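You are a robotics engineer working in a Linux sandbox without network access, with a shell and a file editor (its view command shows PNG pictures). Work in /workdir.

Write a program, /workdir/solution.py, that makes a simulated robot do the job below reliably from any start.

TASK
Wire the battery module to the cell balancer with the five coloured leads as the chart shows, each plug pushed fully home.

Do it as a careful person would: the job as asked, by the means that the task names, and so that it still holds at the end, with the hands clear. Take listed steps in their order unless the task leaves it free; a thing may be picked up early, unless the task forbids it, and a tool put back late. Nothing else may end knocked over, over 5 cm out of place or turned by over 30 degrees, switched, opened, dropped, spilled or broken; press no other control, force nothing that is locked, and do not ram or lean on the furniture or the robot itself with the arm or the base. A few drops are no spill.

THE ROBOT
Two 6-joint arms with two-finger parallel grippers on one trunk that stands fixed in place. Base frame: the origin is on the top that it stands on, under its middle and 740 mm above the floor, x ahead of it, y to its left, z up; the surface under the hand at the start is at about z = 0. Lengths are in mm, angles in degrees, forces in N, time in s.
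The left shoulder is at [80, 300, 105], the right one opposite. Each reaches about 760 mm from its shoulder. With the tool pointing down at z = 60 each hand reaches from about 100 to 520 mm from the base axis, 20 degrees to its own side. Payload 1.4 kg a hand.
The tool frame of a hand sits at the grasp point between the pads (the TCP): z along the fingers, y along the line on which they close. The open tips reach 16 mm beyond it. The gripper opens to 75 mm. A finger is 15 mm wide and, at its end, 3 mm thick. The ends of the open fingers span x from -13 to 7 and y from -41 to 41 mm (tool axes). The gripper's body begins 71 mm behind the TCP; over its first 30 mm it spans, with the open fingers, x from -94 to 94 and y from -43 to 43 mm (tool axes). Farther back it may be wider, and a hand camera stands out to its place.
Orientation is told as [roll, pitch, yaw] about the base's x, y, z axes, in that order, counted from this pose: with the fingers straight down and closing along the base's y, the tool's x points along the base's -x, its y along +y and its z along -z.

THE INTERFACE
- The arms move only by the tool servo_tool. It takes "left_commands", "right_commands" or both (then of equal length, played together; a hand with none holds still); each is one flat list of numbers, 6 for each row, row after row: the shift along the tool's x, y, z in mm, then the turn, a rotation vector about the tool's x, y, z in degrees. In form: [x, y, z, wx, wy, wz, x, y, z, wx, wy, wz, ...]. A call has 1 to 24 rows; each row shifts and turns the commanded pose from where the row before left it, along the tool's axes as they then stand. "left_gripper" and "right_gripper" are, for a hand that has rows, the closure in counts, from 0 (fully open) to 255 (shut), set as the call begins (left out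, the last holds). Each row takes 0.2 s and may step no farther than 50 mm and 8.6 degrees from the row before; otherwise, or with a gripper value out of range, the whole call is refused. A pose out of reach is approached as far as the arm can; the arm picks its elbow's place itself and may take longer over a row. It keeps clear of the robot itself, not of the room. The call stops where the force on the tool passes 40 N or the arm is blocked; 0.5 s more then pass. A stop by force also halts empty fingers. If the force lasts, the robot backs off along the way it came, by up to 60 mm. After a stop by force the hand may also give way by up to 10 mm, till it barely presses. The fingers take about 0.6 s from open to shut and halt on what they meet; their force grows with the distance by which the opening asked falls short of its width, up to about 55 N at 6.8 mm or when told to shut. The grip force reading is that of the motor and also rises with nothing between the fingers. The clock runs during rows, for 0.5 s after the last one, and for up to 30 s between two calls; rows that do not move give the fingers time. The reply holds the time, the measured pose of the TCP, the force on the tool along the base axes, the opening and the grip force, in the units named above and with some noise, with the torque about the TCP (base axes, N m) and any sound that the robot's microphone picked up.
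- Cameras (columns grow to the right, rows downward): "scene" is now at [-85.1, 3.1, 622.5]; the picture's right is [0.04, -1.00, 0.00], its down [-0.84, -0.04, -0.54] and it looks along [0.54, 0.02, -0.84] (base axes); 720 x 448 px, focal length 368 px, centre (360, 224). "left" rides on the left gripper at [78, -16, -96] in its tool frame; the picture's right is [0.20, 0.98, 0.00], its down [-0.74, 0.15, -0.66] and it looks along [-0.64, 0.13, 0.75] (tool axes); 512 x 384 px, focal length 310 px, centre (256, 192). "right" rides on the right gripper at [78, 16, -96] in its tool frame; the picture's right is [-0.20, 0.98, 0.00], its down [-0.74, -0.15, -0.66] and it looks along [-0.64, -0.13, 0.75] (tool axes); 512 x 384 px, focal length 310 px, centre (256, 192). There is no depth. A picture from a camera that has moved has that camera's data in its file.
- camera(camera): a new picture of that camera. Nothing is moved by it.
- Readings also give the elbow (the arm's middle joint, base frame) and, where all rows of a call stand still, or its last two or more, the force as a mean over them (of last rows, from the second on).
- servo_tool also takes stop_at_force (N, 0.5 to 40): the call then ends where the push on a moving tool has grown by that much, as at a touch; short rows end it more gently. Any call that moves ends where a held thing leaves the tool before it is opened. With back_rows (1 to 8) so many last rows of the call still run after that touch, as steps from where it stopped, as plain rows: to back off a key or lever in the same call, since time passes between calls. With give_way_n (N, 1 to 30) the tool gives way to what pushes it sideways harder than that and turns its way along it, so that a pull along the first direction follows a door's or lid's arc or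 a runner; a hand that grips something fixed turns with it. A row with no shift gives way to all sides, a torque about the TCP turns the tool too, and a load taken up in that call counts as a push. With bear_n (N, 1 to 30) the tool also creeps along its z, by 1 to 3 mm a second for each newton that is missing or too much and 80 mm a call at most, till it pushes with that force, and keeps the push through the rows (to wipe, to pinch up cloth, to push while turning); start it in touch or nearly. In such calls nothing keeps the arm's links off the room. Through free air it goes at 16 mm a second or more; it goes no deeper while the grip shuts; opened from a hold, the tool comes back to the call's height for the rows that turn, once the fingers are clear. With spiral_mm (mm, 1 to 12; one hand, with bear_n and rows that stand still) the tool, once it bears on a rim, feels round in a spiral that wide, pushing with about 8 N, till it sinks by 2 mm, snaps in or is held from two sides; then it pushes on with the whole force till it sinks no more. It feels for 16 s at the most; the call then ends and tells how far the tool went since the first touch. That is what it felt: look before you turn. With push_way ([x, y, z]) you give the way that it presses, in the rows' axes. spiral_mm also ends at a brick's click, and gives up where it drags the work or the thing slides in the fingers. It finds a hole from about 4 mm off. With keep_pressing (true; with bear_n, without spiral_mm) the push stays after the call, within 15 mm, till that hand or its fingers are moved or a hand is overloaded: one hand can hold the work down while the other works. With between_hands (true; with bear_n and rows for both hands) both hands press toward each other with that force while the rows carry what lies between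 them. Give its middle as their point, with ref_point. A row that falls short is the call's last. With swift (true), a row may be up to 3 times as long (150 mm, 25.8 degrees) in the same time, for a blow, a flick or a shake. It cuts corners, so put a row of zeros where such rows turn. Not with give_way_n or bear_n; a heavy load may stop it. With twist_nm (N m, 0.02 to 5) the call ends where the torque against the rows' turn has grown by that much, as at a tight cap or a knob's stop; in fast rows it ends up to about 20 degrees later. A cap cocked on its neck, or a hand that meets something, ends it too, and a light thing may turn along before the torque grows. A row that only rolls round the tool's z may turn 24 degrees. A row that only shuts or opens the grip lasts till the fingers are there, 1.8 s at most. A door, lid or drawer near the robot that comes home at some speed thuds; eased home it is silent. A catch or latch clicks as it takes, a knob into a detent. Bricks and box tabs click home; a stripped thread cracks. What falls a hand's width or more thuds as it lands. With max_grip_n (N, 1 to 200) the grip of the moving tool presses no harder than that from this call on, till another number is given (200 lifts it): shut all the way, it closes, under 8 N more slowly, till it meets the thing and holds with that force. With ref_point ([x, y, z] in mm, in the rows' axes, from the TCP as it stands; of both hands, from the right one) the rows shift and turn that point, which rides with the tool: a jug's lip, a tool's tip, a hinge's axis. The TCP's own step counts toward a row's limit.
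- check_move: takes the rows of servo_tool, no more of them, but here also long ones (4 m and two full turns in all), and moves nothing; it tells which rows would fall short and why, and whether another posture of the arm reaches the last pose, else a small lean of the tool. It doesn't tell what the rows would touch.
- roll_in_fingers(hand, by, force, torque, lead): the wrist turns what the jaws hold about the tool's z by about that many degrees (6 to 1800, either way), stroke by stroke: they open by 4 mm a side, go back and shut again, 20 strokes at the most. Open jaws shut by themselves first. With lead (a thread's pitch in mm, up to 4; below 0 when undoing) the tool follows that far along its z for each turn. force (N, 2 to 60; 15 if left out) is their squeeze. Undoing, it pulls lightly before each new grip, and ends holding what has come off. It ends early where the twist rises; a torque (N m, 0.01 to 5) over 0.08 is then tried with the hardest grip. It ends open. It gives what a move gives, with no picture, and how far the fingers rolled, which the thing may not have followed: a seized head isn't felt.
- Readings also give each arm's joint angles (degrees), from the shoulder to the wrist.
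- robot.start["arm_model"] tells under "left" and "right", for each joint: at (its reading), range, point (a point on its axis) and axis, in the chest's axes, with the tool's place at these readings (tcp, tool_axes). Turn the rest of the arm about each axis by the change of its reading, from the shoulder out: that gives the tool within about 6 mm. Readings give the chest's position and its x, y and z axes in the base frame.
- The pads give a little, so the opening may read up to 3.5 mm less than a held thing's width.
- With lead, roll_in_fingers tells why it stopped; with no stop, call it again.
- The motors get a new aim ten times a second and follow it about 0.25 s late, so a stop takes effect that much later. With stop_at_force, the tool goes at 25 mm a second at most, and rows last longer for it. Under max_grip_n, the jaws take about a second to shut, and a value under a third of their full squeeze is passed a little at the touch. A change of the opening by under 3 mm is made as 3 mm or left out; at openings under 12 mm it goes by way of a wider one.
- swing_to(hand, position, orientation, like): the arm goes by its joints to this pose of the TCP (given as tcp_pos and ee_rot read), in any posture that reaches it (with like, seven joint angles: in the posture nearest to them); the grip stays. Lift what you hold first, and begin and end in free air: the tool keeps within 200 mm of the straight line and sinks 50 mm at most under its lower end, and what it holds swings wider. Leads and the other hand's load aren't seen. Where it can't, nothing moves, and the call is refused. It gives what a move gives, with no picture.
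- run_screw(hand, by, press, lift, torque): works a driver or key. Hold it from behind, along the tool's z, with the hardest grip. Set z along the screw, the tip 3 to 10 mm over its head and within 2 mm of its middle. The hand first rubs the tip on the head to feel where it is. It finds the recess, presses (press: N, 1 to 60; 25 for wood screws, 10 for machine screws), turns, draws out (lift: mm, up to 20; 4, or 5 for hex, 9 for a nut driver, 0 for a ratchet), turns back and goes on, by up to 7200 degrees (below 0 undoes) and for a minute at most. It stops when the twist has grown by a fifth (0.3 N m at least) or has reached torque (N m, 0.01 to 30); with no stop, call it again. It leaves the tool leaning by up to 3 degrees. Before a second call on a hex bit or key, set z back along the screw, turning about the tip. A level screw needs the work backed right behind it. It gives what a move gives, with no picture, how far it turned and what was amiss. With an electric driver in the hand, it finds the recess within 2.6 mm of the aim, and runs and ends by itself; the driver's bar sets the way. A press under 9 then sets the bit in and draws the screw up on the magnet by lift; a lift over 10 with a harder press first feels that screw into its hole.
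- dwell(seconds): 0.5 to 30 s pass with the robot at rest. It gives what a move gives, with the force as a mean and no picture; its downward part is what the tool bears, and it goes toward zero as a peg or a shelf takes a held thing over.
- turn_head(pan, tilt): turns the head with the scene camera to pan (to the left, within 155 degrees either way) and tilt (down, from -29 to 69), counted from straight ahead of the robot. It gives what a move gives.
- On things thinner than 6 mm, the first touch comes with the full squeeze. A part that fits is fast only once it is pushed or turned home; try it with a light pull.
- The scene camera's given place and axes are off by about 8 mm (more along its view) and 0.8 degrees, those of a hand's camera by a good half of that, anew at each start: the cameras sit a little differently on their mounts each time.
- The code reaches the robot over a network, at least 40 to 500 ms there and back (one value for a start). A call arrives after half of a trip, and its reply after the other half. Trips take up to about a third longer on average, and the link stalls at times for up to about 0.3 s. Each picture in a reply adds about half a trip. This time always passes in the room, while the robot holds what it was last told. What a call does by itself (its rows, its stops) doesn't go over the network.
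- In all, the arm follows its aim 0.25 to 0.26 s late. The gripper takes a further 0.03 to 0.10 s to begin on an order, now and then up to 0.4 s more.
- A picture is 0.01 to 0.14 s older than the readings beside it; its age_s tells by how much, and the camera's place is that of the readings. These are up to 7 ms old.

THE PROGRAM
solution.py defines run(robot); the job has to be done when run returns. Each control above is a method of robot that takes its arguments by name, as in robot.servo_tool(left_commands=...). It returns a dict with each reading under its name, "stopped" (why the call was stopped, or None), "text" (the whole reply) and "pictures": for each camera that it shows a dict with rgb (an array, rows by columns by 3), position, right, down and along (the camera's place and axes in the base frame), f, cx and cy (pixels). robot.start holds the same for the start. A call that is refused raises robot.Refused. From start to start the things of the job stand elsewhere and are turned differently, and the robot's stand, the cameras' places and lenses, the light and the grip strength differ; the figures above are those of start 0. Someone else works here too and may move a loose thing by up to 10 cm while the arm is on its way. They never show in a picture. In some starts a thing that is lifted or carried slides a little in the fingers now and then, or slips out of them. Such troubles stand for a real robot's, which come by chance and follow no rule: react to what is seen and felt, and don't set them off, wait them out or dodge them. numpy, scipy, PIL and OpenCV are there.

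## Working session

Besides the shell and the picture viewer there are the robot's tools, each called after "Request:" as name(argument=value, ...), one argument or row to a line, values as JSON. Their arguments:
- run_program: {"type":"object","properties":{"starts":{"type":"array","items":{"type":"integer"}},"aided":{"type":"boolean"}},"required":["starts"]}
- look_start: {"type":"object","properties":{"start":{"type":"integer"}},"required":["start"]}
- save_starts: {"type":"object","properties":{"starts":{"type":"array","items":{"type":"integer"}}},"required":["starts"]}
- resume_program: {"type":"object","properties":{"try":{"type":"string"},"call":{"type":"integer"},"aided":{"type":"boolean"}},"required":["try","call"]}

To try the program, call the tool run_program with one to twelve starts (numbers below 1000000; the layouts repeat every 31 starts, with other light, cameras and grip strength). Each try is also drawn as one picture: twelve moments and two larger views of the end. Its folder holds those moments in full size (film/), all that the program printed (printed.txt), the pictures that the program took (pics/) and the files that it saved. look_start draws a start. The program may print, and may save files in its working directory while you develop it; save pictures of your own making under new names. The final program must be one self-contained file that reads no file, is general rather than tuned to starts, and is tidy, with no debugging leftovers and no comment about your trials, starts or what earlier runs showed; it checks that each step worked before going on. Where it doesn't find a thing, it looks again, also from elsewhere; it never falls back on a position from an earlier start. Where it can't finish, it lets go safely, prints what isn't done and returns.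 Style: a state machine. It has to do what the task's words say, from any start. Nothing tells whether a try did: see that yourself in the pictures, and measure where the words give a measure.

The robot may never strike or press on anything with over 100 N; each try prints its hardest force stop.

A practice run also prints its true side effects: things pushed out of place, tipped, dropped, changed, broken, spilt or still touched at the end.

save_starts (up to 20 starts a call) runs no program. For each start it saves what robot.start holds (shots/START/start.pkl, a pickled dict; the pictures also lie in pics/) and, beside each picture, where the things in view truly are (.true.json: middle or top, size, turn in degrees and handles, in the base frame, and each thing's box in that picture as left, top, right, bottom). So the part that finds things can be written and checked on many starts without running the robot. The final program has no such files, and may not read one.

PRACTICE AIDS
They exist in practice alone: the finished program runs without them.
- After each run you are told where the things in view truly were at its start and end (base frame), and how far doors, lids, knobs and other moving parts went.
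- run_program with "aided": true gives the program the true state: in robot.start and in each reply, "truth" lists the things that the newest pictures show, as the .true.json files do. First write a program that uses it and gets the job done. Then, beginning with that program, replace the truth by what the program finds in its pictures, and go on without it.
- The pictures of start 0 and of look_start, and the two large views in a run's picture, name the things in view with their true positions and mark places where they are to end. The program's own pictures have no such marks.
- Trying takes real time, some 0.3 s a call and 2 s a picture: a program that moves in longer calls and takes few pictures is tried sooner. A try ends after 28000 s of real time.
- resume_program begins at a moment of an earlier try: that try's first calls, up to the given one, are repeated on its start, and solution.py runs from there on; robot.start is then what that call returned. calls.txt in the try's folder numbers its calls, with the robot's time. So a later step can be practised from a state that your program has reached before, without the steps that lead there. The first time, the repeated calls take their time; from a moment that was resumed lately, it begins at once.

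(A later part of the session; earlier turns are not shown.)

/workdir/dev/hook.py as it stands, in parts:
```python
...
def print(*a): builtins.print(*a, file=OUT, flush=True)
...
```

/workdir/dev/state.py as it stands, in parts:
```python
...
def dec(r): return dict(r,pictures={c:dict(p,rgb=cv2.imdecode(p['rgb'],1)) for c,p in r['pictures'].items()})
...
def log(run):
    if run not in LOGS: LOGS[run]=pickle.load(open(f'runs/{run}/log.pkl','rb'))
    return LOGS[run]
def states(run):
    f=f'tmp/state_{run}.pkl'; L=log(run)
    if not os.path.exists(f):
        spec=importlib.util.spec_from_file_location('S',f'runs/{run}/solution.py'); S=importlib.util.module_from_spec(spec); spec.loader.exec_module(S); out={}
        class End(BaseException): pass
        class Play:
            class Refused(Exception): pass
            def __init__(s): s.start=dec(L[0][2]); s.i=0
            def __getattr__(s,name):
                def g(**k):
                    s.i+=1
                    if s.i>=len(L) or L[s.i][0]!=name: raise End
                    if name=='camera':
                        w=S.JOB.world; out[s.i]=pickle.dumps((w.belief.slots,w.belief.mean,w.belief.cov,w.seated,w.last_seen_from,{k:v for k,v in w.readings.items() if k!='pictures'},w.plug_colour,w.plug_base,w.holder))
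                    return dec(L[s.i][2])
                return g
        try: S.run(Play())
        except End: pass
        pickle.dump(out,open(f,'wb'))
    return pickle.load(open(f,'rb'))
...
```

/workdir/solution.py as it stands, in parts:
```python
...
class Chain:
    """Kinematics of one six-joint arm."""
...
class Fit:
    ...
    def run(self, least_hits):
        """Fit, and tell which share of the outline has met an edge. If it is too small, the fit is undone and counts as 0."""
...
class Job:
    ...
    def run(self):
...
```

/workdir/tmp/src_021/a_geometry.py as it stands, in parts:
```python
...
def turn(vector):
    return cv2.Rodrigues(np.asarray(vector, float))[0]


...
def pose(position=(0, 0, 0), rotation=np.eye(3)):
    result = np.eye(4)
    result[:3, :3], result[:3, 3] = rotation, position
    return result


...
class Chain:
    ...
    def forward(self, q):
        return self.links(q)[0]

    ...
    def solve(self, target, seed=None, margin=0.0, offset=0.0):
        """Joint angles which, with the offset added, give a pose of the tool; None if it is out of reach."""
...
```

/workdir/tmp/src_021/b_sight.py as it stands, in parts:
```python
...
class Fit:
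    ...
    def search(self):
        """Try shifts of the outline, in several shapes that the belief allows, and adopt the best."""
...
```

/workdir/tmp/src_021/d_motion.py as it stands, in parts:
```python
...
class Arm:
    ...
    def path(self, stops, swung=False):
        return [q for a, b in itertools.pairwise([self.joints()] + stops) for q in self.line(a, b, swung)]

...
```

```bash
cd /workdir && cat src/b_sight.py
```

```text
# ---------------------------------------------------------------- sight

GAMMA, BLUR_GAMMA = 2.2, 1.5
CHART_BEHIND = 265
TABLE_COLOUR = np.array([0.555, 1.0, 0.8], np.float32)
LEAD_COLOURS = {"red": (1.44, 0.35, 0.35), "yellow": (1.72, 1.43, 0.3), "white": (1.8, 1.8, 1.8), "blue": (0.39, 0.7, 1.3)}

# Points of an outline, the way along it and out of it, and the colour channel and its outward slope there.
Outline = namedtuple("Outline", "points along outward channel slope")
Sighting = namedtuple("Sighting", "merit frame")


def ramp(values, zero, one):
    return np.clip((values - zero) / (one - zero), 0, 1)


def tint_of(linear):
    """A colour with the table's colour taken out of it: what is left of red, and of blue as the imaginary part."""
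    rest = linear - linear[..., 1:2] * TABLE_COLOUR ** GAMMA
    return rest[..., 0] + 1j * rest[..., 2]


def sample(image, pixels):
    flat = pixels.reshape(-1, 2).astype(np.float32)
    rows = np.resize(flat, (len(flat) // 1024 + 1, 1024, 2))
    values = cv2.remap(image, rows, None, cv2.INTER_LINEAR).reshape(-1, *image.shape[2:])
    return values[:len(flat)].reshape(pixels.shape[:-1] + image.shape[2:])


def outline_part(points, along, outward, channel, slope):
    count = len(points)
    return Outline(np.asarray(points, float), np.broadcast_to(along, (count, 3)), np.broadcast_to(outward, (count, 3)),
                   np.full(count, channel), np.full(count, slope))


def joined(parts):
    return Outline(*map(np.concatenate, zip(*parts)))


def ring(centre, radius, count, channel, slope):
    angles = (np.arange(count) + 0.5) * 2 * np.pi / count
    outward = np.outer(np.cos(angles), Y) + np.outer(np.sin(angles), Z)
    return outline_part(centre + radius * outward, np.cross(X, outward), outward, channel, slope)


def selected(outline, mask):
    return Outline(*(field[mask] for field in outline))


def face_outline(box, free_rows):
    shade = 1 if box.light_face else -1
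    across, up = np.linspace(-0.47, 0.47, 30) * box.width, np.linspace(0.08, 0.92, 10) * box.face_top
    parts = [outline_part(grid(0, across, FOOT), Y, -Z, "green", 1),
             outline_part(grid(0, across[::2], box.face_top), Y, Z, "light", 1)]
    parts += [outline_part(grid(0, side * box.width / 2, up), Z, side * Y, "light", -shade) for side in (-1, 1)]
    parts += [ring(socket_in_box(row)[:3, 3], DISC_RADIUS, 20, "light", shade) for row in ROWS]
    parts += [ring(socket_in_box(row)[:3, 3], HOLE_RADIUS, 8, "light", 1) for row in free_rows]
    return joined(parts)


def finger_outline(width):
    """The silhouette of the wide open fingers as the hand's camera sees it."""
    back = np.arange(1.5, 57, 1.5)
    thickness = np.interp(back, FINGER_STATIONS, FINGER_THICKNESS)
    breadth = np.interp(back, FINGER_STATIONS, FINGER_BREADTH)
    parts = []
    for side in (-1, 1):
        inner = np.c_[0 * back, np.full(len(back), side * width / 2), -back]
        for points, outward in ((inner + np.outer(thickness, side * Y), side * Y), ((inner - np.outer(breadth, X))[back < 45], -X),
                                (grid(0, side * (width / 2 + np.array([0.7, 1.1, 1.5])), 0), Z)):
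            points = on_finger(points)
            parts.append(outline_part(points, np.gradient(points, axis=0), outward, "light", 1))
    return joined(parts)


def plug_outline(colour, eye):
    """The silhouette of a barrel and its boot as seen from a point in the plug's frame."""
    bearing = np.arctan2(eye[2], eye[1])
    spread = np.arccos(min(1, PLUG_RADIUS / norm(eye[1:])))
    parts = []
    for x in (0, -BARREL):
        rim = ring(x * X, PLUG_RADIUS, 36, colour, -1)
        near_side = rim.outward @ eye > PLUG_RADIUS
        end_seen = eye[0] > 0 if x == 0 else eye[0] < -BARREL
        toward_cable = np.abs(rim.outward @ (0, np.cos(bearing), np.sin(bearing))) > 0.88
        way = np.tile(X if x == 0 else -X, (36, 1))
        oblique = norm(eye[1:]) > 0.5 * abs(eye[0])
        parts.append(selected(rim._replace(outward=way if oblique else rim.outward),
                              (near_side != end_seen) & ~(toward_cable & ((x < 0) or oblique))))
    for angle in (bearing - spread, bearing + spread):
        outward = np.array([0, np.cos(angle), np.sin(angle)])
        parts.append(outline_part(grid(np.linspace(2 - BARREL, -2, 10), 0, 0) + PLUG_RADIUS * outward, X, outward, colour, -1))
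    return joined(parts)


class Belief:
    """Named blocks of numbers with one joint Gaussian spread."""

    def __init__(self):
        self.slots, self.mean, self.cov = {}, np.zeros(0), np.zeros((0, 0))

    def __getitem__(self, name):
        return self.mean[self.slots[name]]

    def reset(self, name, sigma, mean=0):
        if name not in self.slots:
            self.slots[name] = len(self.mean) + np.arange(len(sigma))
            self.mean, self.cov = np.pad(self.mean, (0, len(sigma))), np.pad(self.cov, (0, len(sigma)))
        slot = self.slots[name]
        self.mean[slot], self.cov[slot], self.cov[:, slot] = mean, 0, 0
        self.loosen(name, sigma)

    def loosen(self, name, sigma):
        self.cov[self.slots[name], self.slots[name]] += np.square(sigma)


class View:
    """One picture, its colour channels, and where its camera stood according to the belief."""

    def __init__(self, picture, blocks, camera, tool=None):
        self.blocks, self.camera, self.tool = blocks, camera, tool
        self.focal, self.centre = picture["f"], np.array([picture["cx"], picture["cy"]]) - 0.5
        rgb = cv2.GaussianBlur(picture["rgb"].astype(np.float32), (0, 0), 0.7)
        table = rgb[(rgb[..., 1] > 1.3 * rgb[..., 0]) & (rgb[..., 1] > 1.05 * rgb[..., 2]) & (rgb[..., 1] > 70)]
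        gain = TABLE_COLOUR / (np.median(table, 0) if len(table) > 3000 else 135 * TABLE_COLOUR)
        rgb, self.brightest = rgb * gain.astype(np.float32), 250 * gain
        self.blend, self.linear = rgb ** BLUR_GAMMA, rgb ** GAMMA
        r, g, b = np.moveaxis(rgb, -1, 0)
        total = r + g + b + 0.3
        light, green = np.log(total / 3 + 0.08), 4 * (g - 0.7 * r - 0.3 * b) / total
        self.channels = {
            "light": light, "green": green,
            "red": 2 * (r - np.maximum(g, b)) / total,
            "yellow": 2.5 * (np.minimum(r, g) - b) / total,
            "blue": 3 * (b - np.maximum(r, g)) / total,
            "white": np.log(rgb.min(-1) + 0.2),
            "black": -0.5 * light - green,
        }
        self.free = np.zeros(r.shape, np.uint8)
        self.free[3:-3, 3:-3] = 1
        self.free_of_fixtures = self.free

    def likeness(self, name):
        """How much each pixel looks like a surface of that colour, from 0 to 1."""
        channel, zero, one = {"green": ("green", 0.2, 0.4), "white": ("white", -0.1, 0.25),
                              "blue": ("blue", 0, 0.4), "black": ("light", -0.2, -0.5)}[name]
        return ramp(self.channels[channel], zero, one)

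    def project(self, points, frame=np.eye(4)):
        local = apply(inv(self.camera()) @ frame, points)
        return np.where(local[..., 2:] > 1, local[..., :2] / np.maximum(local[..., 2:], 1) * self.focal + self.centre, -99)

    def cover(self, points, frame=np.eye(4), margin=3):
        """Mark the convex hull of some points as hiding what lies behind it."""
        local = apply(inv(self.camera()) @ frame, points)
        pixels = self.project(np.asarray(points)[local[:, 2] > 10], frame)
        if len(pixels) > 2:
            hull = cv2.convexHull(np.round(pixels).astype(np.int32))
            cv2.fillConvexPoly(self.free, hull, 0)
            cv2.polylines(self.free, [hull], True, 0, max(1, 2 * margin))

    def shows(self, points, frame=np.eye(4)):
        return sample(self.free, self.project(points, frame)) > 0

    def trace(self, outline, frame):
        """Where an outline falls in the picture, and its outward normals there."""
        pixels = self.project(outline.points, frame)
        along = self.project(outline.points + 0.3 * outline.along, frame) - pixels
        normals = along[:, ::-1] * (1, -1) / (norm(along, axis=1, keepdims=True) + 1e-9)
        outward = self.project(outline.points + 0.3 * outline.outward, frame) - pixels
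        return pixels, normals * np.sign((outward * normals).sum(1, keepdims=True))

    def edges(self, outline, pixels, normals, reach):
        """The offset of the best edge along each normal, and whether there is one.

        A colour channel picks the edge. Plain contrast then places it, since the channels favour one side of a blurred edge.
        """
        steps = np.arange(-reach - 2.5, reach + 2.51, 0.5)
        probes = pixels[:, None] + normals[:, None] * steps[:, None]
        values, colours = np.zeros(probes.shape[:2]), sample(self.blend, probes)
        for name in set(outline.channel):
            values[outline.channel == name] = sample(self.channels[name], probes[outline.channel == name])
        slopes, steps = (values[:, 2:] - values[:, :-2]) * outline.slope[:, None], steps[1:-1]
        contrast, each = norm(colours[:, 2:] - colours[:, :-2], axis=-1), np.arange(len(pixels))
        chosen = np.argmax((slopes * np.exp(-0.5 * (steps / reach) ** 2))[:, 4:-4], 1) + 4
        peak = np.argmax(contrast * (np.abs(np.arange(len(steps)) - chosen[:, None]) <= 3) * (slopes > 0), 1).clip(1, len(steps) - 2)
        a, b, c = (contrast[each, peak + k] for k in (-1, 0, 1))
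        fine = np.clip(0.25 * (a - c) / np.minimum(a - 2 * b + c, -1e-6), -0.25, 0.25)
        return steps[peak] + fine, (b >= a) & (b >= c) & (slopes[each, chosen] > 0.03)

    def edge_directions(self, names):
        fields = []
        for name in names:
            smooth = cv2.GaussianBlur(self.channels[name], (0, 0), 1.3)
            slope = np.dstack([cv2.Sobel(smooth, -1, 1, 0), cv2.Sobel(smooth, -1, 0, 1)]) / 8
            fields.append(slope / np.sqrt((slope ** 2).sum(-1, keepdims=True) + 0.02 ** 2))
        return np.array(fields)


class Fit:
    """Corrects the belief so that an outline, carried by a believed frame, lies on the edges of a picture."""

    def __init__(self, belief, view, outline, frame, blocks):
        self.belief, self.view, self.outline, self.frame = belief, view, outline, frame
        self.slots = np.concatenate([belief.slots[name] for name in view.blocks + blocks])
        self.prior, self.cov = belief.mean.copy(), belief.cov[np.ix_(self.slots, self.slots)]
        self.hits, self.gain = 0.0, None

    def linearised(self):
        pixels, normals = self.view.trace(self.outline, self.frame())
        columns = []
        for slot in self.slots:
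            self.belief.mean[slot] += 1e-4
            columns.append((self.view.project(self.outline.points, self.frame()) - pixels) / 1e-4)
            self.belief.mean[slot] -= 1e-4
        return pixels, normals, np.stack(columns, -1)

    def step(self, jacobian, misses, weights):
        moved = (self.belief.mean - self.prior)[self.slots]
        weighted = jacobian.T * weights
        self.gain = inv(np.eye(len(self.slots)) + weighted @ jacobian @ self.cov)
        self.information = self.gain @ weighted @ jacobian
        pull = self.gain @ weighted @ (misses + jacobian @ moved)
        self.belief.mean = self.prior + self.belief.cov[:, self.slots] @ pull

    def search(self):
        """Try shifts of the outline, in several shapes that the belief allows, and adopt the best."""
        pixels, normals, jacobian = self.linearised()
        values, vectors = np.linalg.eigh(self.cov)
        root = vectors * np.sqrt(np.maximum(values, 0))
        shift = jacobian.mean(0) @ root
        spread = norm(shift, axis=1)
        if spread.max() < 1.5:
            return
        modes, sizes, _ = np.linalg.svd(((jacobian - jacobian.mean(0)) @ root).reshape(-1, len(root)), full_matrices=False)
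        levels = [np.linspace(-2, 2, min(7, 2 * int(size / len(pixels) ** 0.5 / 1.2) + 1) + 2)[1:-1] * 1.3 * size for size in sizes[:3]]
        du, dv = (np.arange(-int(s * 1.5 + 1), int(s * 1.5 + 2)) * 2 for s in np.minimum(spread, 22))
        penalty = 0.012 * ((du / spread[0]) ** 2 + (dv[:, None] / spread[1]) ** 2)
        names, channel = np.unique(self.outline.channel, return_inverse=True)
        fields = self.view.edge_directions(names)
        best, found = -np.inf, pixels
        for amounts in itertools.product(*levels):
            shape = pixels + (modes[:, :3] @ amounts).reshape(-1, 2)
            u, v = np.round(shape).astype(int).T
            met = fields[channel[:, None, None], np.clip(v[:, None, None] + dv[:, None], 0, fields.shape[1] - 1),
                         np.clip(u[:, None, None] + du, 0, fields.shape[2] - 1)]
            score = np.einsum("nvuk,nk->vu", met, normals * self.outline.slope[:, None]) / len(shape) - penalty
            if score.max() > best:
                row, column = np.unravel_index(score.argmax(), score.shape)
                best, found = score.max(), shape + (du[column], dv[row])
        for _ in range(2):
            self.step(jacobian.reshape(-1, len(root)), (found - pixels).ravel(), np.full(pixels.size, 5 / len(pixels)))
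            pixels, normals, jacobian = self.linearised()

    def run(self, least_hits):
        """Fit, and tell which share of the outline has met an edge. If it is too small, the fit is undone and counts as 0."""
        if len(self.outline.points) < 10:
            return 0
        self.search()
        for reach in (4, 3, 2, 1.5, 1.5):
            pixels, normals, jacobian = self.linearised()
            misses, found = self.view.edges(self.outline, pixels, normals, reach)
            weights = found / (1 + (3 * misses / reach) ** 2) * min(4, 150 / len(pixels))
            self.step(np.einsum("nk,nkj->nj", normals, jacobian), misses, weights)
        self.hits = np.mean(found & (np.abs(misses) < 0.8))
        if self.hits < least_hits:
            self.belief.mean = self.prior
            return 0
        across = self.belief.cov[:, self.slots]
        cov = self.belief.cov - across @ self.information @ across.T
        self.belief.cov = (cov + cov.T) / 2
        return self.hits


def search_box(view, box):
    """Roughly where a box stands, from the colours of its face, its top and the table before it."""
    across = np.linspace(-0.45, 0.45, 8) * box.width
    parts = [(grid(0, across, np.array([0.12, 0.85]) * box.face_top), "white" if box.light_face else "black", 1),
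             (grid((15, 110), across, box.top), "blue" if box.light_face else "white", 1),
             (grid(0, (-0.58 * box.width, 0.58 * box.width), np.linspace(10, 90, 4)), "white" if box.light_face else "black", -0.4),
             (grid((15, 60, 110), (-0.58 * box.width, 0.58 * box.width), box.top), "blue" if box.light_face else "white", -0.4),
             (grid(-10, across, 0), "green", 1)]
    maps = {name: cv2.blur(view.likeness(name), (3, 3)) for _, name, _ in parts}
    places = grid(np.arange(240, 660, 8), np.arange(-400, 400, 8), 0)
    best = (-np.inf, None)
    for heading in radians(np.arange(-66, 67, 6)):
        score = sum(weight * sample(maps[name], view.project(places[:, None] + points @ turn(heading * Z).T)).mean(1)
                    for points, name, weight in parts)
        if score.max() > best[0]:
            best = (score.max(), (*places[score.argmax(), :2], heading))
    return best[1] if best[0] > 1.5 else None


class TopView:
    """A part of the table as one picture shows it, drawn from straight above."""
    CELL = 2

    def __init__(self, view, boxes, low, high):
        self.view = view
        self.axes = [np.arange(a, b, self.CELL) for a, b in zip(low, high)]
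        self.points = grid(*self.axes, PLUG_RADIUS).reshape(len(self.axes[0]), -1, 3)
        self.pixels = view.project(self.points)
        self.seen, self.shaded = view.shows(self.points), np.zeros(self.points.shape[:2], bool)
        for name, frame in boxes.items():
            self.seen &= ~hidden_by_box(BOXES[name], frame, view.camera()[:3, 3], self.points, 2)
            self.shaded |= box_gap(BOXES[name], frame, self.points) < 14
        self.table = sample(view.likeness("green"), self.pixels) * self.seen

    @functools.lru_cache(16)
    def layer(self, colour):
        """The share of each cell that a lead of that colour covers."""
        linear = sample(self.view.linear, self.pixels)
        tint, green = tint_of(linear), linear[..., 1]
        if colour == "black":
            around = cv2.medianBlur(np.clip(np.where(self.seen, green, 1) * 128, 1, 255).astype(np.uint8), 19) / 128
            return (ramp(green / around, 0.9, 0.3) * ramp(np.abs(tint), 0.5, 0.25) * self.seen).astype(np.float32)
        true, overexposed = tint_of(np.minimum(LEAD_COLOURS[colour], [[np.inf] * 3, self.view.brightest]) ** GAMMA)
        hue, tolerance = np.angle(tint), 0.6 if colour == "blue" else 0.22
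        off = np.abs(hue - np.clip(hue, *np.sort(np.angle([true, overexposed]))))
        return (ramp(np.abs(tint), 0.15, abs(overexposed)) * ramp(off, 1.3 * tolerance, 0.7 * tolerance) * self.seen).astype(np.float32)

    def read(self, layer, points):
        return sample(layer, ((points[..., :2] - self.points[0, 0, :2]) / self.CELL)[..., ::-1])

    @functools.lru_cache(16)
    def free_for(self, colour):
        """The share of each cell that is bare table, or will be when the lead of that colour has been moved."""
        return np.maximum(self.table, cv2.dilate(ramp(self.layer(colour), 0.1, 0.3), np.ones((3, 3))))

    def clutter(self, points, moved=None):
        return 1 - self.read(self.free_for(moved) if moved else self.table, points).mean()

    def plugs(self, colour):
        """The plugs of one colour, best first: each a short thick bar with a cable at one end."""
        layer = self.layer(colour)
        offsets = grid(*[np.arange(-12, 13) * self.CELL] * 2).reshape(25, 25, 2)
        headings, scores = radians(np.arange(0, 180, 7.5)), []
        for heading in headings:
            along, aside = np.moveaxis(np.abs(offsets @ turn(heading * Z)[:2, :2]), -1, 0)
            barrel = ramp(along, 15, 13) * ramp(aside, 6, 4)
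            border = ramp(along, 23, 21) * ramp(aside, 15, 13) * np.where(along < 17, ramp(aside, 8, 10), ramp(aside, 4, 6))
            scores.append(cv2.filter2D(layer, -1, barrel / barrel.sum() - 1.3 * border / border.sum()))
        best, which = np.max(scores, 0), np.argmax(scores, 0)
        best *= (cv2.blur(self.table, (17, 17)) > 0.3) & ~(self.shaded & (colour == "black"))
        found = []
        while best.max() > 0.55 and len(found) < 4:
            cell = np.unravel_index(best.argmax(), best.shape)
            middle, heading = self.points[cell], headings[which[cell]]
            (ahead, _), (behind, way) = sorted((self.cable_behind(layer, middle, h), h) for h in (heading, heading - np.pi))
            merit = best[cell] + 0.5 * min(behind - ahead, 0.4) - 0.2
            if behind > 0.15 and merit > 0.5:
                found.append(Sighting(merit, upright(*middle[:2], way, PLUG_RADIUS) @ pose(BARREL / 2 * X)))
            along, aside = np.moveaxis(np.abs((self.points - middle) @ turn(heading * Z))[..., :2], -1, 0)
            best[(along < 30) & (aside < 10)] = 0
        return sorted(found, key=lambda sighting: -sighting.merit)

    def follow_cable(self, colour, start):
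        """Frames on a cable from a point near it to its far end, each with the length so far. They point back along it."""
        cells = self.points[(self.layer(colour) > 0.25) & ~(self.shaded & (colour == "black")) & (norm(self.points - start, axis=-1) < 350)]
        cells = np.vstack([start, cells[::1 + len(cells) // 1500]])
        gaps, longest, chain = cdist(cells, cells), 0, []
        for hop in (20, 45):
            hops = np.where(gaps < hop, gaps + 1, 0)
            hops[0] = np.where(gaps[0] < 2 * hop, 2 * gaps[0] + 1, 0)
            lengths, before = dijkstra(hops, indices=0, return_predecessors=True)
            lengths[np.isinf(lengths)] = 0
            if longest < min(lengths.max(), 0.7 * CABLE):
                longest, chain = lengths.max(), [lengths.argmax()]
                while chain[0]:
                    chain.insert(0, before[chain[0]])
        if len(chain) < 3:
            return []
        points = np.array([cells[gaps[k] < 6].mean(0) for k in chain])
        ways, lengths = -np.gradient(points, axis=0), np.cumsum(norm(np.diff(points, axis=0), axis=1))
        return [(length, upright(*point[:2], bearing_of(way), PLUG_RADIUS)) for length, point, way in zip(lengths, points[1:], ways[1:])]

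    def shown_at(self, point):
        """Where a point above the table appears in this view."""
        eye = self.view.camera()[:3, 3]
        return eye + (point - eye) * (eye[2] - PLUG_RADIUS) / (eye[2] - point[2])

    def cable_behind(self, layer, middle, heading):
        radii, angles = np.arange(18, 56, 3), heading + np.pi + np.linspace(-0.4, 0.4, 15)
        fan = middle[:2] + radii[:, None, None] * np.c_[np.cos(angles), np.sin(angles)]
        hidden = 1 - self.read(self.seen.astype(np.float32), fan)
        return np.maximum(self.read(layer, fan), 0.25 * hidden).max(1).mean()


def read_chart(view, balancer):
    """The row of each colour on the chart behind the boxes, from the top; None if its bars can't be made out."""
    plane = grid(CHART_BEHIND, np.arange(-300, 500, 2), np.arange(400, 40, -1)).reshape(400, 360, 3)
    channels = {colour: view.channels[colour] for colour in ("yellow", "blue", "red")}
    channels["black"] = -0.5 * view.channels["light"] - 2 * np.maximum(np.max(list(channels.values()), 0), 0)

    def bars(channel, pixels):
        strength = sample(channel, pixels)
        above_ground = strength[:, 12:-12] - np.maximum(strength[:, :-24], strength[:, 24:])
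        return cv2.erode(cv2.blur(above_ground, (3, 5)), np.ones((45, 1)))

    slanted = [view.project(plane + slope * (plane[..., 1:2] - 100) * Z, balancer) for slope in np.linspace(-0.2, 0.2, 9)]
    pixels = max(slanted, key=lambda pixels: sum(bars(channels[colour], pixels).max() for colour in ("yellow", "blue", "red")))
    column = bars(channels["yellow"], pixels).max(1).argmax()
    near = slice(max(column - 25, 0), column + 25)
    profiles = {colour: bars(channel, pixels)[near].max(0) for colour, channel in channels.items()}
    top = min(profile.argmax() for profile in profiles.values())
    pitch = np.diff(sorted(profile.argmax() for profile in profiles.values())).min()
    places = {colour: (profile.argmax() - top) / max(pitch, 1) for colour, profile in profiles.items()}
    faint = min(map(max, profiles.values())) < 0.15 or profiles["black"].max() < 0.3
    uneven = pitch < 20 or any(abs(place - round(place)) > 0.4 or place > 4.5 for place in places.values())
    if faint or uneven or pixels[column, 0, 1] < 0:
        return None
    rows = {colour: round(place) for colour, place in places.items()}
    borders = np.median(np.abs(np.diff(sample(view.channels["light"], pixels)[near], axis=1)), 0)[12:]
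    free = [row for row in range(max(rows.values()) - 4, 5) if row not in rows.values()]
    rows["white"] = max(free, key=lambda row: borders[np.abs(np.arange(len(borders)) - top - row * pitch) < 8].sum())
    return {colour: row - min(rows.values()) for colour, row in rows.items()}
```

```bash
cd /workdir && sed -n 394,404p runs/022_start31/out.txt | cut -c1-160; cat > tmp/t1.py <<'E'
import sys,time; sys.path.insert(0,'dev')
from state import *
L=log('022_start31')
for i in list(range(214,217))+list(range(224,240)):
    n,k,r=L[i]; print(i,r['time'],r['right_joint angles'],r['right_tcp_pos'],r['right_contact_force'],r['right_width'],r['stopped'])
print(L[233][2]['text'][:400])
E
python3 tmp/t1.py
```

```text
      move n=4 at [223.7 162.9  98.2] err [ 3.3 11.3  3.2] 
withdraw: the hand is held back
[235] t=526.1 recover
[236] t=527.6 withdraw
withdraw: the hand is held back
[238] t=531.5 recover
[239] t=533.0 withdraw
withdraw: the hand is held back
[241] t=537.0 recover
[242] t=538.4 withdraw
withdraw: the hand is held back
214 478.1 [71.0, 41.1, 0.0, 61.0, 76.2, 98.5, 109.9] [196.5, 148.1, 67.0] [-2.0, -6.0, -1.3] 28.3 None
215 480.1 [71.1, 42.4, 0.0, 65.3, 71.1, 98.8, 109.8] [197.3, 149.2, 38.0] [0.0, -0.1, 1.8] 28.3 None
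216 482.4 [71.1, 42.6, 0.0, 67.8, 68.3, 98.8, 109.8] [197.2, 149.2, 25.8] [0.2, 0.6, 1.8] 28.3 None
224 496.8 [69.1, 50.7, 0.0, 50.0, 72.5, 95.1, 63.5] [210.1, 162.1, 42.0] [-4.5, -10.2, -3.2] 10.7 None
225 498.5 [69.3, 54.2, 0.0, 43.4, 73.8, 93.8, 49.7] [213.0, 169.0, 42.7] [-4.0, -10.2, -2.5] 10.7 None
226 500.1 [69.6, 56.2, 0.0, 39.6, 73.8, 92.8, 36.3] [217.1, 172.6, 42.8] [-1.7, -7.0, -2.4] 10.7 None
227 501.9 [70.0, 58.0, 0.0, 36.4, 73.3, 91.9, 24.9] [220.8, 179.3, 42.6] [0.4, 2.2, 0.6] 10.7 None
228 503.6 [70.3, 59.1, 0.0, 34.3, 72.9, 90.7, 15.2] [223.5, 183.4, 42.3] [1.0, 1.4, 0.9] 10.7 None
229 505.2 [70.6, 59.0, 0.0, 35.9, 71.8, 90.6, 9.2] [223.9, 181.5, 36.0] [-1.1, -3.9, -1.1] 10.7 None
230 507.0 [70.8, 59.0, 0.0, 35.1, 71.5, 90.3, 6.9] [224.7, 185.5, 39.8] [-1.8, -5.2, -1.8] 10.7 None
231 508.6 [70.8, 67.2, 0.0, 22.3, 75.9, 90.0, 6.7] [228.6, 198.2, 25.8] [-2.5, -7.1, 0.2] 10.7 None
232 515.3 [70.8, 67.0, 0.0, 22.6, 75.7, 90.7, 6.4] [230.6, 197.7, 26.2] [1.3, 3.6, 3.6] 23.6 None
233 517.4 [70.6, 61.3, 0.0, 15.7, 85.5, 90.1, 6.3] [223.9, 180.4, 103.3] [0.8, 0.9, -1.1] 23.7 None
234 523.4 [-26.2, -20.8, 0.0, 109.4, 63.3, 94.7, 6.2] [275.0, -416.0, 185.4] [0.2, 0.9, -2.4] 23.7 None
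235 526.1 [-54.3, -22.4, 0.0, 106.6, 64.1, 91.8, 0.3] [199.3, -502.6, 205.6] [0.2, 0.0, -0.9] 23.7 None
236 527.6 [-53.7, -21.8, 0.0, 99.4, 68.0, 94.1, 0.0] [196.7, -506.3, 238.5] [-2.8, -0.6, -1.0] 23.7 None
237 529.5 [-53.7, -21.8, 0.0, 99.4, 68.0, 94.1, 0.0] [196.8, -506.3, 238.6] [-1.6, 0.8, -2.4] 23.7 None
238 531.5 [-54.5, -22.0, 0.0, 106.6, 64.1, 91.4, 0.2] [200.2, -502.8, 204.7] [1.9, 1.0, 1.6] 23.7 None
239 533.0 [-53.8, -21.1, 0.0, 99.0, 68.1, 93.5, 0.0] [199.0, -507.2, 237.7] [-1.6, 1.0, -2.3] 23.7 None
time: 517.4
left_tcp_pos: [193.5, 493.4, 173.3]
left_ee_rot: [-2.1, -27.4, 60.3]
left_contact_force: [0.4, -0.6, -0.7]
left_wrist_torque: [-0.01, -0.06, -0.08]
left_width: 23.6
left_finger_force: 0.0
left_joint angles: [-56.2, -22.8, 0.0, 113.2, 62.2, 89.7, 3.6]
left_elbow: [14.0, 232.1, 348.1]
right_tcp_pos: [223.9, 180.4, 103.3]
right_ee_rot: [1.9, -17.5, 64.0]
right_contact_force: [0.8, 0.9, -1
```

```bash
cd /workdir && cat > dev/replay.py <<'E'
# replay(run, hook): run the try's own program on its log; hook(i, job, reply) after each call is asked
import sys; sys.path.insert(0,'dev')
from state import *
def replay(run,hook,last=10**9):
    L=log(run); spec=importlib.util.spec_from_file_location('S',f'runs/{run}/solution.py'); S=importlib.util.module_from_spec(spec); spec.loader.exec_module(S)
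    class End(BaseException): pass
    class Play:
        class Refused(Exception): pass
        def __init__(s): s.start=dec(L[0][2]); s.i=0
        def __getattr__(s,name):
            def g(**k):
                s.i+=1
                if s.i>=len(L) or s.i>last or L[s.i][0]!=name: raise End
                hook(s.i,S.JOB,L[s.i][2]); return dec(L[s.i][2])
            return g
    try: S.run(Play())
    except End: pass
    return S
E
cat > tmp/t1.py <<'E'
import sys; sys.path.insert(0,'dev')
from replay import *
def hook(i,j,r):
    if i>=226: print(i,np.degrees(j.arms['right'].aim),np.array(r['right_joint angles'])[Chain.JOINTS],[l[:230] for l in r['text'].splitlines() if not l.startswith(('left_','right_','time','chest','head','truth'))][:2])
replay('022_start31',hook,237)
E
python3 tmp/t1.py
```

```text
226 [69.8 56.5 39.6 74.1 92.  36.2] [69.6 56.2 39.6 73.8 92.8 36.3] ["right joints allow a turn about the tool's z of: [80.0, -160.0]"]
227 [70.2 58.1 36.6 72.6 91.1 24.5] [70.  58.  36.4 73.3 91.9 24.9] ["right joints allow a turn about the tool's z of: [90.0, -140.0]"]
228 [70.6 58.7 35.3 72.  90.3 15.1] [70.3 59.1 34.3 72.9 90.7 15.2] ["right joints allow a turn about the tool's z of: [100.0, -130.0]"]
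229 [70.9 57.8 36.4 71.2 89.8  8.8] [70.6 59.  35.9 71.8 90.6  9.2] ["right joints allow a turn about the tool's z of: [110.0, -130.0]"]
230 [71.  57.8 35.4 70.8 89.6  6.5] [70.8 59.  35.1 71.5 90.3  6.9] ["right joints allow a turn about the tool's z of: [110.0, -120.0]"]
231 [71.  67.4 23.6 75.4 89.6  6.5] [70.8 67.2 22.3 75.9 90.   6.7] ["right joints allow a turn about the tool's z of: [110.0, -120.0]"]
232 [71.  67.4 23.6 75.4 89.6  6.5] [70.8 67.  22.6 75.7 90.7  6.4] ["right joints allow a turn about the tool's z of: [110.0, -120.0]"]
233 [71.  58.  21.5 85.5 89.6  6.5] [70.6 61.3 15.7 85.5 90.1  6.3] ["right joints allow a turn about the tool's z of: [110.0, -130.0]"]
234 [-55.  -23.1 113.2  60.3  89.6   1.5] [-26.2 -20.8 109.4  63.3  94.7   6.2] ["right joints allow a turn about the tool's z of: [120.0, -130.0]"]
235 [-55.  -23.1 113.2  60.3  89.6   1.5] [-54.3 -22.4 106.6  64.1  91.8   0.3] ["right joints allow a turn about the tool's z of: [120.0, -130.0]"]
236 [-54.3 -22.3 106.6  64.1  91.8   0.3] [-53.7 -21.8  99.4  68.   94.1   0. ] ["right joints allow a turn about the tool's z of: [130.0, -130.0]"]
237 [-54.3 -22.3 106.6  64.1  91.8   0.3] [-53.7 -21.8  99.4  68.   94.1   0. ] ["right joints allow a turn about the tool's z of: [130.0, -130.0]"]
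seated 4 setbacks 6
```

```bash
cd /workdir && cat > tmp/t1.py <<'E'
import sys; sys.path.insert(0,'dev')
from state import *
L=log('022_start31'); ch=Chain(L[0][2],'right')
q=radians([71,67.4,23.6,75.4,89.6,6.5]); T=ch.forward(q)
for i in (233,234):
    for row in np.reshape(L[i][1]['right_commands'],(-1,6))[:12]:
        T=T@pose(row[:3],turn(radians(row[3:]))); q2=ch.solve(T,q,-.1); q=q if q2 is None else q2
        print(i,row,T[:3,3],np.degrees(q),q2 is None)
    print(L[i][2]['time'],[k for k in L[i][2] if not k.startswith(('left','right'))], L[i][2]['text'].splitlines()[-3:])
E
python3 tmp/t1.py | cut -c1-400
```

```text
233 [  1.9  -0.1 -21.1  -0.   -0.3  -0. ] [222.5 190.8  38.4] [71.  63.8 26.  76.3 89.6  6.5] False
233 [  4.3  -0.3 -26.8  -0.   -0.   -0. ] [219.  180.7  63.4] [71.  60.2 27.3 78.7 89.6  6.5] False
233 [  0.1   0.2 -30.8  -0.1  -1.1  -0. ] [216.6 173.7  93.3] [71.  58.1 24.1 82.7 89.6  6.5] False
233 [  1.8  -0.1 -12.2  -0.   -0.   -0. ] [215.  169.1 104.6] [71.  58.  21.5 85.4 89.6  6.5] False
233 [0. 0. 0. 0. 0. 0.] [215.  169.1 104.6] [71.  58.  21.5 85.4 89.6  6.5] False
517.4 ['stopped', 'text', 'time', 'chest position', 'chest axes', 'head pan, tilt', 'truth', 'pictures'] ['chest position: [-0.0, 0.1, 105.0]', 'chest axes: [[1.0, 0.0, 0.0], [0.0, 1.0, 0.0], [0.0, 0.0, 1.0]]', 'head pan, tilt: [-0.1, 57.1]']
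234 [ 0.4 -9.7  4.6  1.7 -0.4  1.2] [224.  165.8  99.7] [70.4 54.8 29.  81.  91.1  7.1] False
234 [ 7.5 -3.4 -3.1  0.4 -0.2  1.5] [223.5 157.1 100.7] [70.1 49.5 38.6 76.5 91.4  8.2] False
234 [11.3 -5.8 -5.   0.6 -0.3  2.3] [222.8 143.5 102.4] [69.6 43.8 48.5 72.2 91.9 10.1] False
234 [14.6 -8.4 -6.7  0.8 -0.4  3.1] [221.9 125.6 104.9] [68.9 37.7 58.2 68.3 92.6 12.6] False
234 [ 17.1 -11.3  -8.2   1.   -0.5   3.8] [220.9 103.8 107.9] [68.  31.4 67.6 65.  93.5 15.5] False
234 [ 18.7 -14.6  -9.5   1.2  -0.5   4.4] [219.9  78.4 111.5] [66.9 25.  76.5 62.3 94.5 18.9] False
234 [ 19.5 -18.2 -10.4   1.4  -0.6   5. ] [218.8  50.1 115.5] [65.5 18.3 84.8 60.5 95.6 22.5] False
234 [ 19.3 -22.  -11.1   1.6  -0.7   5.4] [217.6  19.2 119.9] [63.8 11.5 92.5 59.5 96.9 26.3] False
234 [ 18.  -25.8 -11.4   1.8  -0.8   5.8] [216.5 -13.9 124.7] [61.7  4.6 99.4 59.4 98.3 30.1] False
234 [ 21.  -32.2 -12.3   2.7   0.3   5.9] [212.5 -53.9 128.9] [ 59.   -2.5 105.5  61.7  99.6  33.6] False
234 [ 13.3 -32.3 -10.1   2.1  -0.9   6.3] [211.3 -89.9 134. ] [ 55.5  -9.5 110.6  63.5 101.   36.7] False
234 [  9.4 -34.8  -9.3   2.3  -1.    6.4] [ 210.4 -126.7  139.3] [ 51.1 -16.3 114.7  66.  102.2  38.8] False
523.4 ['stopped', 'text', 'time', 'chest position', 'chest axes', 'head pan, tilt', 'truth', 'pictures'] ['chest position: [-0.0, 0.1, 105.0]', 'chest axes: [[1.0, 0.0, 0.0], [0.0, 1.0, 0.0], [0.0, 0.0, 1.0]]', 'head pan, tilt: [-0.1, 57.1]']
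```

```bash
cd /workdir && cat > tmp/t1.py <<'E'
import re,glob,numpy as np
for f in sorted(glob.glob('runs/02[12]*/out.txt')):
    st=''
    for l in open(f):
        m=re.match(r'\[(\d+)\] t=\S+ (\w+)',l)
        if m: st=m.group(2); c=m.group(1)
        m=re.search(r'move n=(\d+) at (\[.*?\]) err \[(.*?)\]',l)
        if m:
            e=np.array(m.group(3).split(),float)
            if np.linalg.norm(e)>(9 if st not in('carry','draw_clear','shed') else 16): print(f[5:-8],c,st,m.group(1),m.group(2),e)
E
python3 tmp/t1.py | grep -v '022_start31 2[3-9]. withdraw' | head -50; python3 - <<'E'
import sys; sys.path.insert(0,'/workdir/dev'); import os; os.chdir('/workdir')
from state import *
L=log('022_start31')
print([(i,round(L[i][2]['time']-L[i-1][2]['time'],1)) for i,(n,k,r) in enumerate(L) if n=='servo_tool' and not any(k.get('left_commands',k.get('right_commands')))])
E
```

```text
021_start1 74 draw_clear 2 [217.6 -68.2  25.7] [  6.5 -20.5  -0.9]
021_start1 74 draw_clear 2 [210.1 -34.8  25.1] [  7.6 -20.1  -1.5]
021_start1 74 draw_clear 2 [200.4   2.7  24. ] [  6.6 -15.5  -2.6]
021_start1 108 enter 2 [ 347.1 -211.3   32.5] [ -4.1   1.4 -12.7]
021_start1 108 enter 2 [ 353.3 -211.7   39.7] [ -1.4   2.7 -10.2]
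021_start1 108 enter 5 [ 347.4 -211.3   35.6] [ -1.    0.5 -10.2]
021_start1 154 let_go 5 [ 356.1 -206.   100.3] [  0.9   0.8 -12. ]
021_start1 271 enter 2 [387.   95.6  33.5] [ -1.6  -3.5 -13.7]
021_start1 361 let_go 5 [ 350.9 -146.2  106.9] [-1.5  2.1 -8.7]
021_start1 487 enter 2 [387.2  27.4  39.7] [ -2.5  -1.8 -10.5]
021_start2 120 enter 2 [ 367.2 -114.2   36.3] [ -0.5   3.4 -11.4]
021_start21 43 let_go 5 [392.9 -92.   99.5] [ -1.9   1.6 -13.1]
021_start21 252 let_go 5 [388.8 -32.4 106. ] [-1.3  0.8 -8.9]
021_start21 267 lift 5 [295.9 144.   75.8] [-0.7 -2.4 -9.5]
021_start23 89 let_go 5 [ 377.8 -197.5  102.4] [  0.2  -1.  -10.5]
021_start23 244 let_go 5 [ 381.5 -101.4  105.6] [-0.1 -0.4 -9.5]
021_start23 349 let_go 5 [ 378.8 -135.1  104. ] [ -2.    0.8 -10.2]
021_start23 409 enter 2 [390.5  26.   36.5] [ -0.8  -5.6 -10.1]
021_start6 70 let_go 5 [ 366.2 -202.7  104.9] [ 0.2 -1.9 -9.6]
021_start6 90 enter 5 [360.3 152.9  39. ] [ -1.    2.3 -11.2]
021_start6 136 let_go 5 [367.3 -72.1 104.3] [-2.2  1.  -9.8]
021_start6 239 let_go 5 [371.8 113.2 105.5] [-0.1 -2.1 -9.7]
021_start6 264 enter 2 [385.3  74.3  48.6] [18.2 -1.2  0.4]
021_start6 302 enter 2 [ 364.7 -137.5   30.1] [ -2.6   2.4 -16.8]
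021_start6 302 enter 5 [ 360.1 -138.4   35.4] [ -1.1   2.4 -14.3]
021_start6 331 let_go 5 [ 367.6 -140.6  105.2] [-0.4  0.4 -9.6]
021_start8 87 let_go 5 [358.2 -68.  104. ] [-2.6  1.  -9.7]
021_start8 171 let_go 5 [355.  114.5 105.1] [ 0.4  0.8 -9.9]
021_start8 190 withdraw 40 [193.7 487.7 159.4] [  1.8  -0.7 -10.6]
021_start8 246 enter 6 [ 358.  -200.8   60.9] [ 0.3 -2.8 11. ]
021_start8 257 let_go 5 [ 363.6 -188.4   93.3] [ -3.8   1.  -15.2]
021_start8 308 let_go 5 [360.5  83.1 107.2] [ 0.7  0.5 -9. ]
021_start8 324 lift 5 [244.3 193.6  75.8] [-3.  -0.6 -9.4]
022_start34 60 lift 5 [339.8 -65.1  75.7] [ 0.4  0.8 -9.3]
022_start34 65 enter 6 [ 367.2 -197.1   61.8] [-0.4  0.6 11.5]
022_start34 75 let_go 5 [ 379.7 -187.8   96.9] [  1.4   2.  -10.7]
022_start34 300 let_go 5 [ 379.4 -130.5  105. ] [ 0.7  1.4 -9.5]
022_start35 137 let_go 5 [349.2 141.3 105. ] [ -0.9  -2.1 -10.3]
022_start35 245 let_go 5 [321.2 -90.9 105.5] [-1.3  2.2 -8.9]
022_start36 60 enter 6 [ 354.7 -199.5   58.8] [ 1.6 -2.7  8.9]
022_start36 60 enter 2 [ 359.2 -193.9   33.7] [ -1.9   2.7 -16.3]
022_start36 60 enter 5 [ 354.4 -193.8   39.5] [ -1.7   2.5 -10.4]
022_start36 79 let_go 5 [ 366.4 -194.4  104.3] [  2.1  -2.3 -10. ]
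022_start36 229 lift 5 [273.5 219.   73.9] [ -1.2  -2.3 -11.2]
022_start36 437 enter 2 [346.9  43.7  39.3] [-2.9 -2.5 -8.7]
022_start38 58 enter 2 [ 368.6 -157.7   31.9] [ -2.    0.6 -15.4]
022_start38 58 enter 5 [ 363.2 -158.6   40.1] [ -1.5   0.8 -10. ]
022_start38 58 enter 2 [ 371.4 -164.1   40.7] [-0.4 -2.2 -9.9]
022_start38 58 enter 5 [ 364.8 -160.9   38.3] [-0.7 -1.6 -9.6]
022_start38 120 lift 5 [339.9 151.   76.1] [-1.1 -0.3 -9.2]
[(46, 1.1), (86, 2.0), (194, 1.1)]
```

```bash
cd /workdir && python3 - <<'E'
import sys; sys.path.insert(0,'dev')
from state import *
for run in ('022_start31','022_start48','021_start8'):
  L=log(run)
  print([(i,float(round(L[i][2]['time']-L[i-1][2]['time'],1)),k.get('left_gripper',k.get('right_gripper'))) for i,(n,k,r) in enumerate(L) if n=='servo_tool' and np.abs(k.get('left_commands',k.get('right_commands'))).max()<1e-3 and len(k.get('left_commands',k.get('right_commands')))==24])
L=log('022_start31')
for i in range(229,234): print(i,np.round(np.reshape(L[i][1]['right_commands'],(-1,6)),2).tolist(),L[i][2]['right_wrist_torque'],L[i][2]['right_ee_rot'])
E
```

```text
[(23, 1.8, 255), (40, 1.7, 190), (53, 1.9, 255), (74, 1.8, 190), (86, 2.0, 255), (105, 1.8, 190), (117, 1.9, 255), (137, 1.9, 190), (150, 1.9, 255), (157, 2.0, 176), (168, 1.9, 255), (175, 1.9, 176), (184, 1.9, 255), (189, 2.0, 176), (198, 1.8, 255), (208, 1.9, 176), (218, 2.0, 255), (232, 6.7, 176), (237, 1.9, 176), (240, 1.8, 176), (243, 1.9, 176), (246, 1.8, 176), (249, 1.9, 176), (252, 1.8, 176), (255, 1.8, 176), (258, 1.9, 176), (261, 1.8, 176), (264, 2.0, 176), (266, 2.0, 176), (267, 1.9, 176)]
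[(22, 1.5, 255), (42, 1.6, 190), (55, 1.5, 255), (75, 1.5, 190), (87, 1.5, 255), (107, 1.8, 190), (118, 1.6, 255), (142, 1.5, 190), (152, 1.6, 255), (157, 1.6, 190), (165, 1.6, 255), (172, 2.0, 176), (184, 1.6, 255), (211, 1.7, 190), (221, 1.6, 255), (227, 1.5, 176), (239, 1.6, 255), (268, 1.5, 190), (277, 1.5, 255), (285, 1.6, 176), (295, 1.7, 255), (301, 2.2, 176), (311, 1.7, 255), (317, 1.8, 176), (330, 3.8, 255), (355, 1.7, 190), (368, 1.7, 255), (400, 1.6, 190), (411, 1.8, 255), (433, 1.9, 190), (444, 1.7, 255), (477, 1.5, 190), (487, 1.7, 255), (492, 1.8, 190), (516, 1.7, 255), (521, 1.7, 190)]
[(22, 1.7, 255), (61, 1.6, 190), (72, 1.8, 255), (90, 1.8, 190), (100, 1.8, 255), (108, 1.7, 176), (121, 1.8, 255), (140, 2.6, 190), (151, 1.8, 255), (174, 1.7, 190), (184, 1.8, 255), (191, 1.8, 176), (204, 1.8, 255), (227, 2.2, 190), (239, 1.8, 255), (260, 1.7, 190), (270, 1.8, 255), (278, 1.8, 176), (292, 1.8, 255), (311, 2.6, 190), (324, 1.8, 255), (347, 1.8, 190), (367, 1.8, 255), (375, 1.8, 176), (387, 1.7, 255), (410, 1.7, 190), (421, 1.7, 255), (447, 1.7, 190)]
229 [[0.49, -0.6, -3.27, -0.39, -0.23, -3.74], [-1.08, -0.12, 0.21, -0.3, -0.31, -2.81], [0.0, 0.0, 0.0, 0.0, 0.0, 0.0]] [0.02, -0.02, -0.01] [1.6, -13.3, 61.2]
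230 [[0.16, -0.22, -4.93, -0.14, 0.1, -1.77], [-6.08, 0.68, 1.03, -0.23, -1.46, -0.63], [0.0, 0.0, 0.0, 0.0, 0.0, 0.0]] [0.03, -0.03, -0.02] [1.5, -14.4, 63.6]
231 [[4.64, -0.64, 18.9, 0.27, 2.32, 0.02], [-4.89, 0.5, 12.42, 0.0, 0.0, 0.0], [0.0, 0.0, 0.0, 0.0, 0.0, 0.0]] [0.11, -0.03, -0.05] [1.7, -14.5, 63.9]
232 [[0.0, 0.0, 0.0, 0.0, 0.0, 0.0], [0.0, 0.0, 0.0, 0.0, 0.0, 0.0], [0.0, 0.0, 0.0, 0.0, 0.0, 0.0], [0.0, 0.0, 0.0, 0.0, 0.0, 0.0]] [-0.15, 0.05, 0.01] [1.0, -14.7, 64.1]
233 [[1.94, -0.07, -21.11, -0.03, -0.26, -0.0], [4.34, -0.3, -26.75, -0.0, -0.0, -0.0], [0.11, 0.21, -30.8, -0.13, -1.09, -0.01], [1.76, -0.11, -12.21, -0.0, -0.0, -0.0], [0.0, 0.0, 0.0, 0.0, 0.0, 0.0]] [0.21, -0.12, 0.01] [1.9, -17.5, 64.0]
```

```bash
cd /workdir && cat dev/film.py; python3 dev/film.py 022_start31
```

```text
# film.py RUN [FROM TO]: the head pictures at each survey, cropped to the work, with the task chosen -> tmp/a.png
import sys,pickle,glob,re; import numpy as np, cv2
d=glob.glob(f'runs/{sys.argv[1]}*')[0]; L=pickle.load(open(d+'/log.pkl','rb')); a,b=(map(int,sys.argv[2:4]) if len(sys.argv)>2 else (0,9999)); items=[]
for l in open(d+'/out.txt'):
    m=re.match(r'\[(\d+)\] t=\S+ (\w+)',l)
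    if m and m[2]=='survey': items.append([int(m[1])+1,''])
    if '== TASK' in l: w=l.split(); items[-1][1]=' '.join([w[2][:4],w[3],w[10][0]]+([w[11][:3],w[13]] if w[2]!='Drawi' else []))
out=[]
for i,t in items:
    if not a<=i<=b or i>=len(L) or 'scene' not in L[i][2]['pictures']: continue
    p=L[i][2]['pictures']['scene']; im=cv2.imdecode(p['rgb'],1)[...,::-1]; im=(255*(im/255.)**.85).astype(np.uint8)
    R=np.array([p['right'],p['down'],p['along']]); g=np.stack(np.meshgrid(np.linspace(430,-430,430),np.linspace(540,100,220),[0]),-1)[:,:,0][...,[1,0,2]]
    c=(g-p['position'])@R.T; uv=(c[...,:2]/c[...,2:]*p['f']+(p['cx'],p['cy'])).astype(np.float32); im=cv2.remap(im,uv,None,cv2.INTER_CUBIC)
    cv2.putText(im,f'{i} {t}',(3,213),0,.5,(255,255,0),1,cv2.LINE_AA); out.append(im)
cols=4 if len(out)>6 else min(3,len(out)); out+=[0*out[0]]*(-len(out)%cols); cv2.imwrite('tmp/a.png',np.vstack([np.hstack(out[i:i+cols]) for i in range(0,len(out),cols)]))
```

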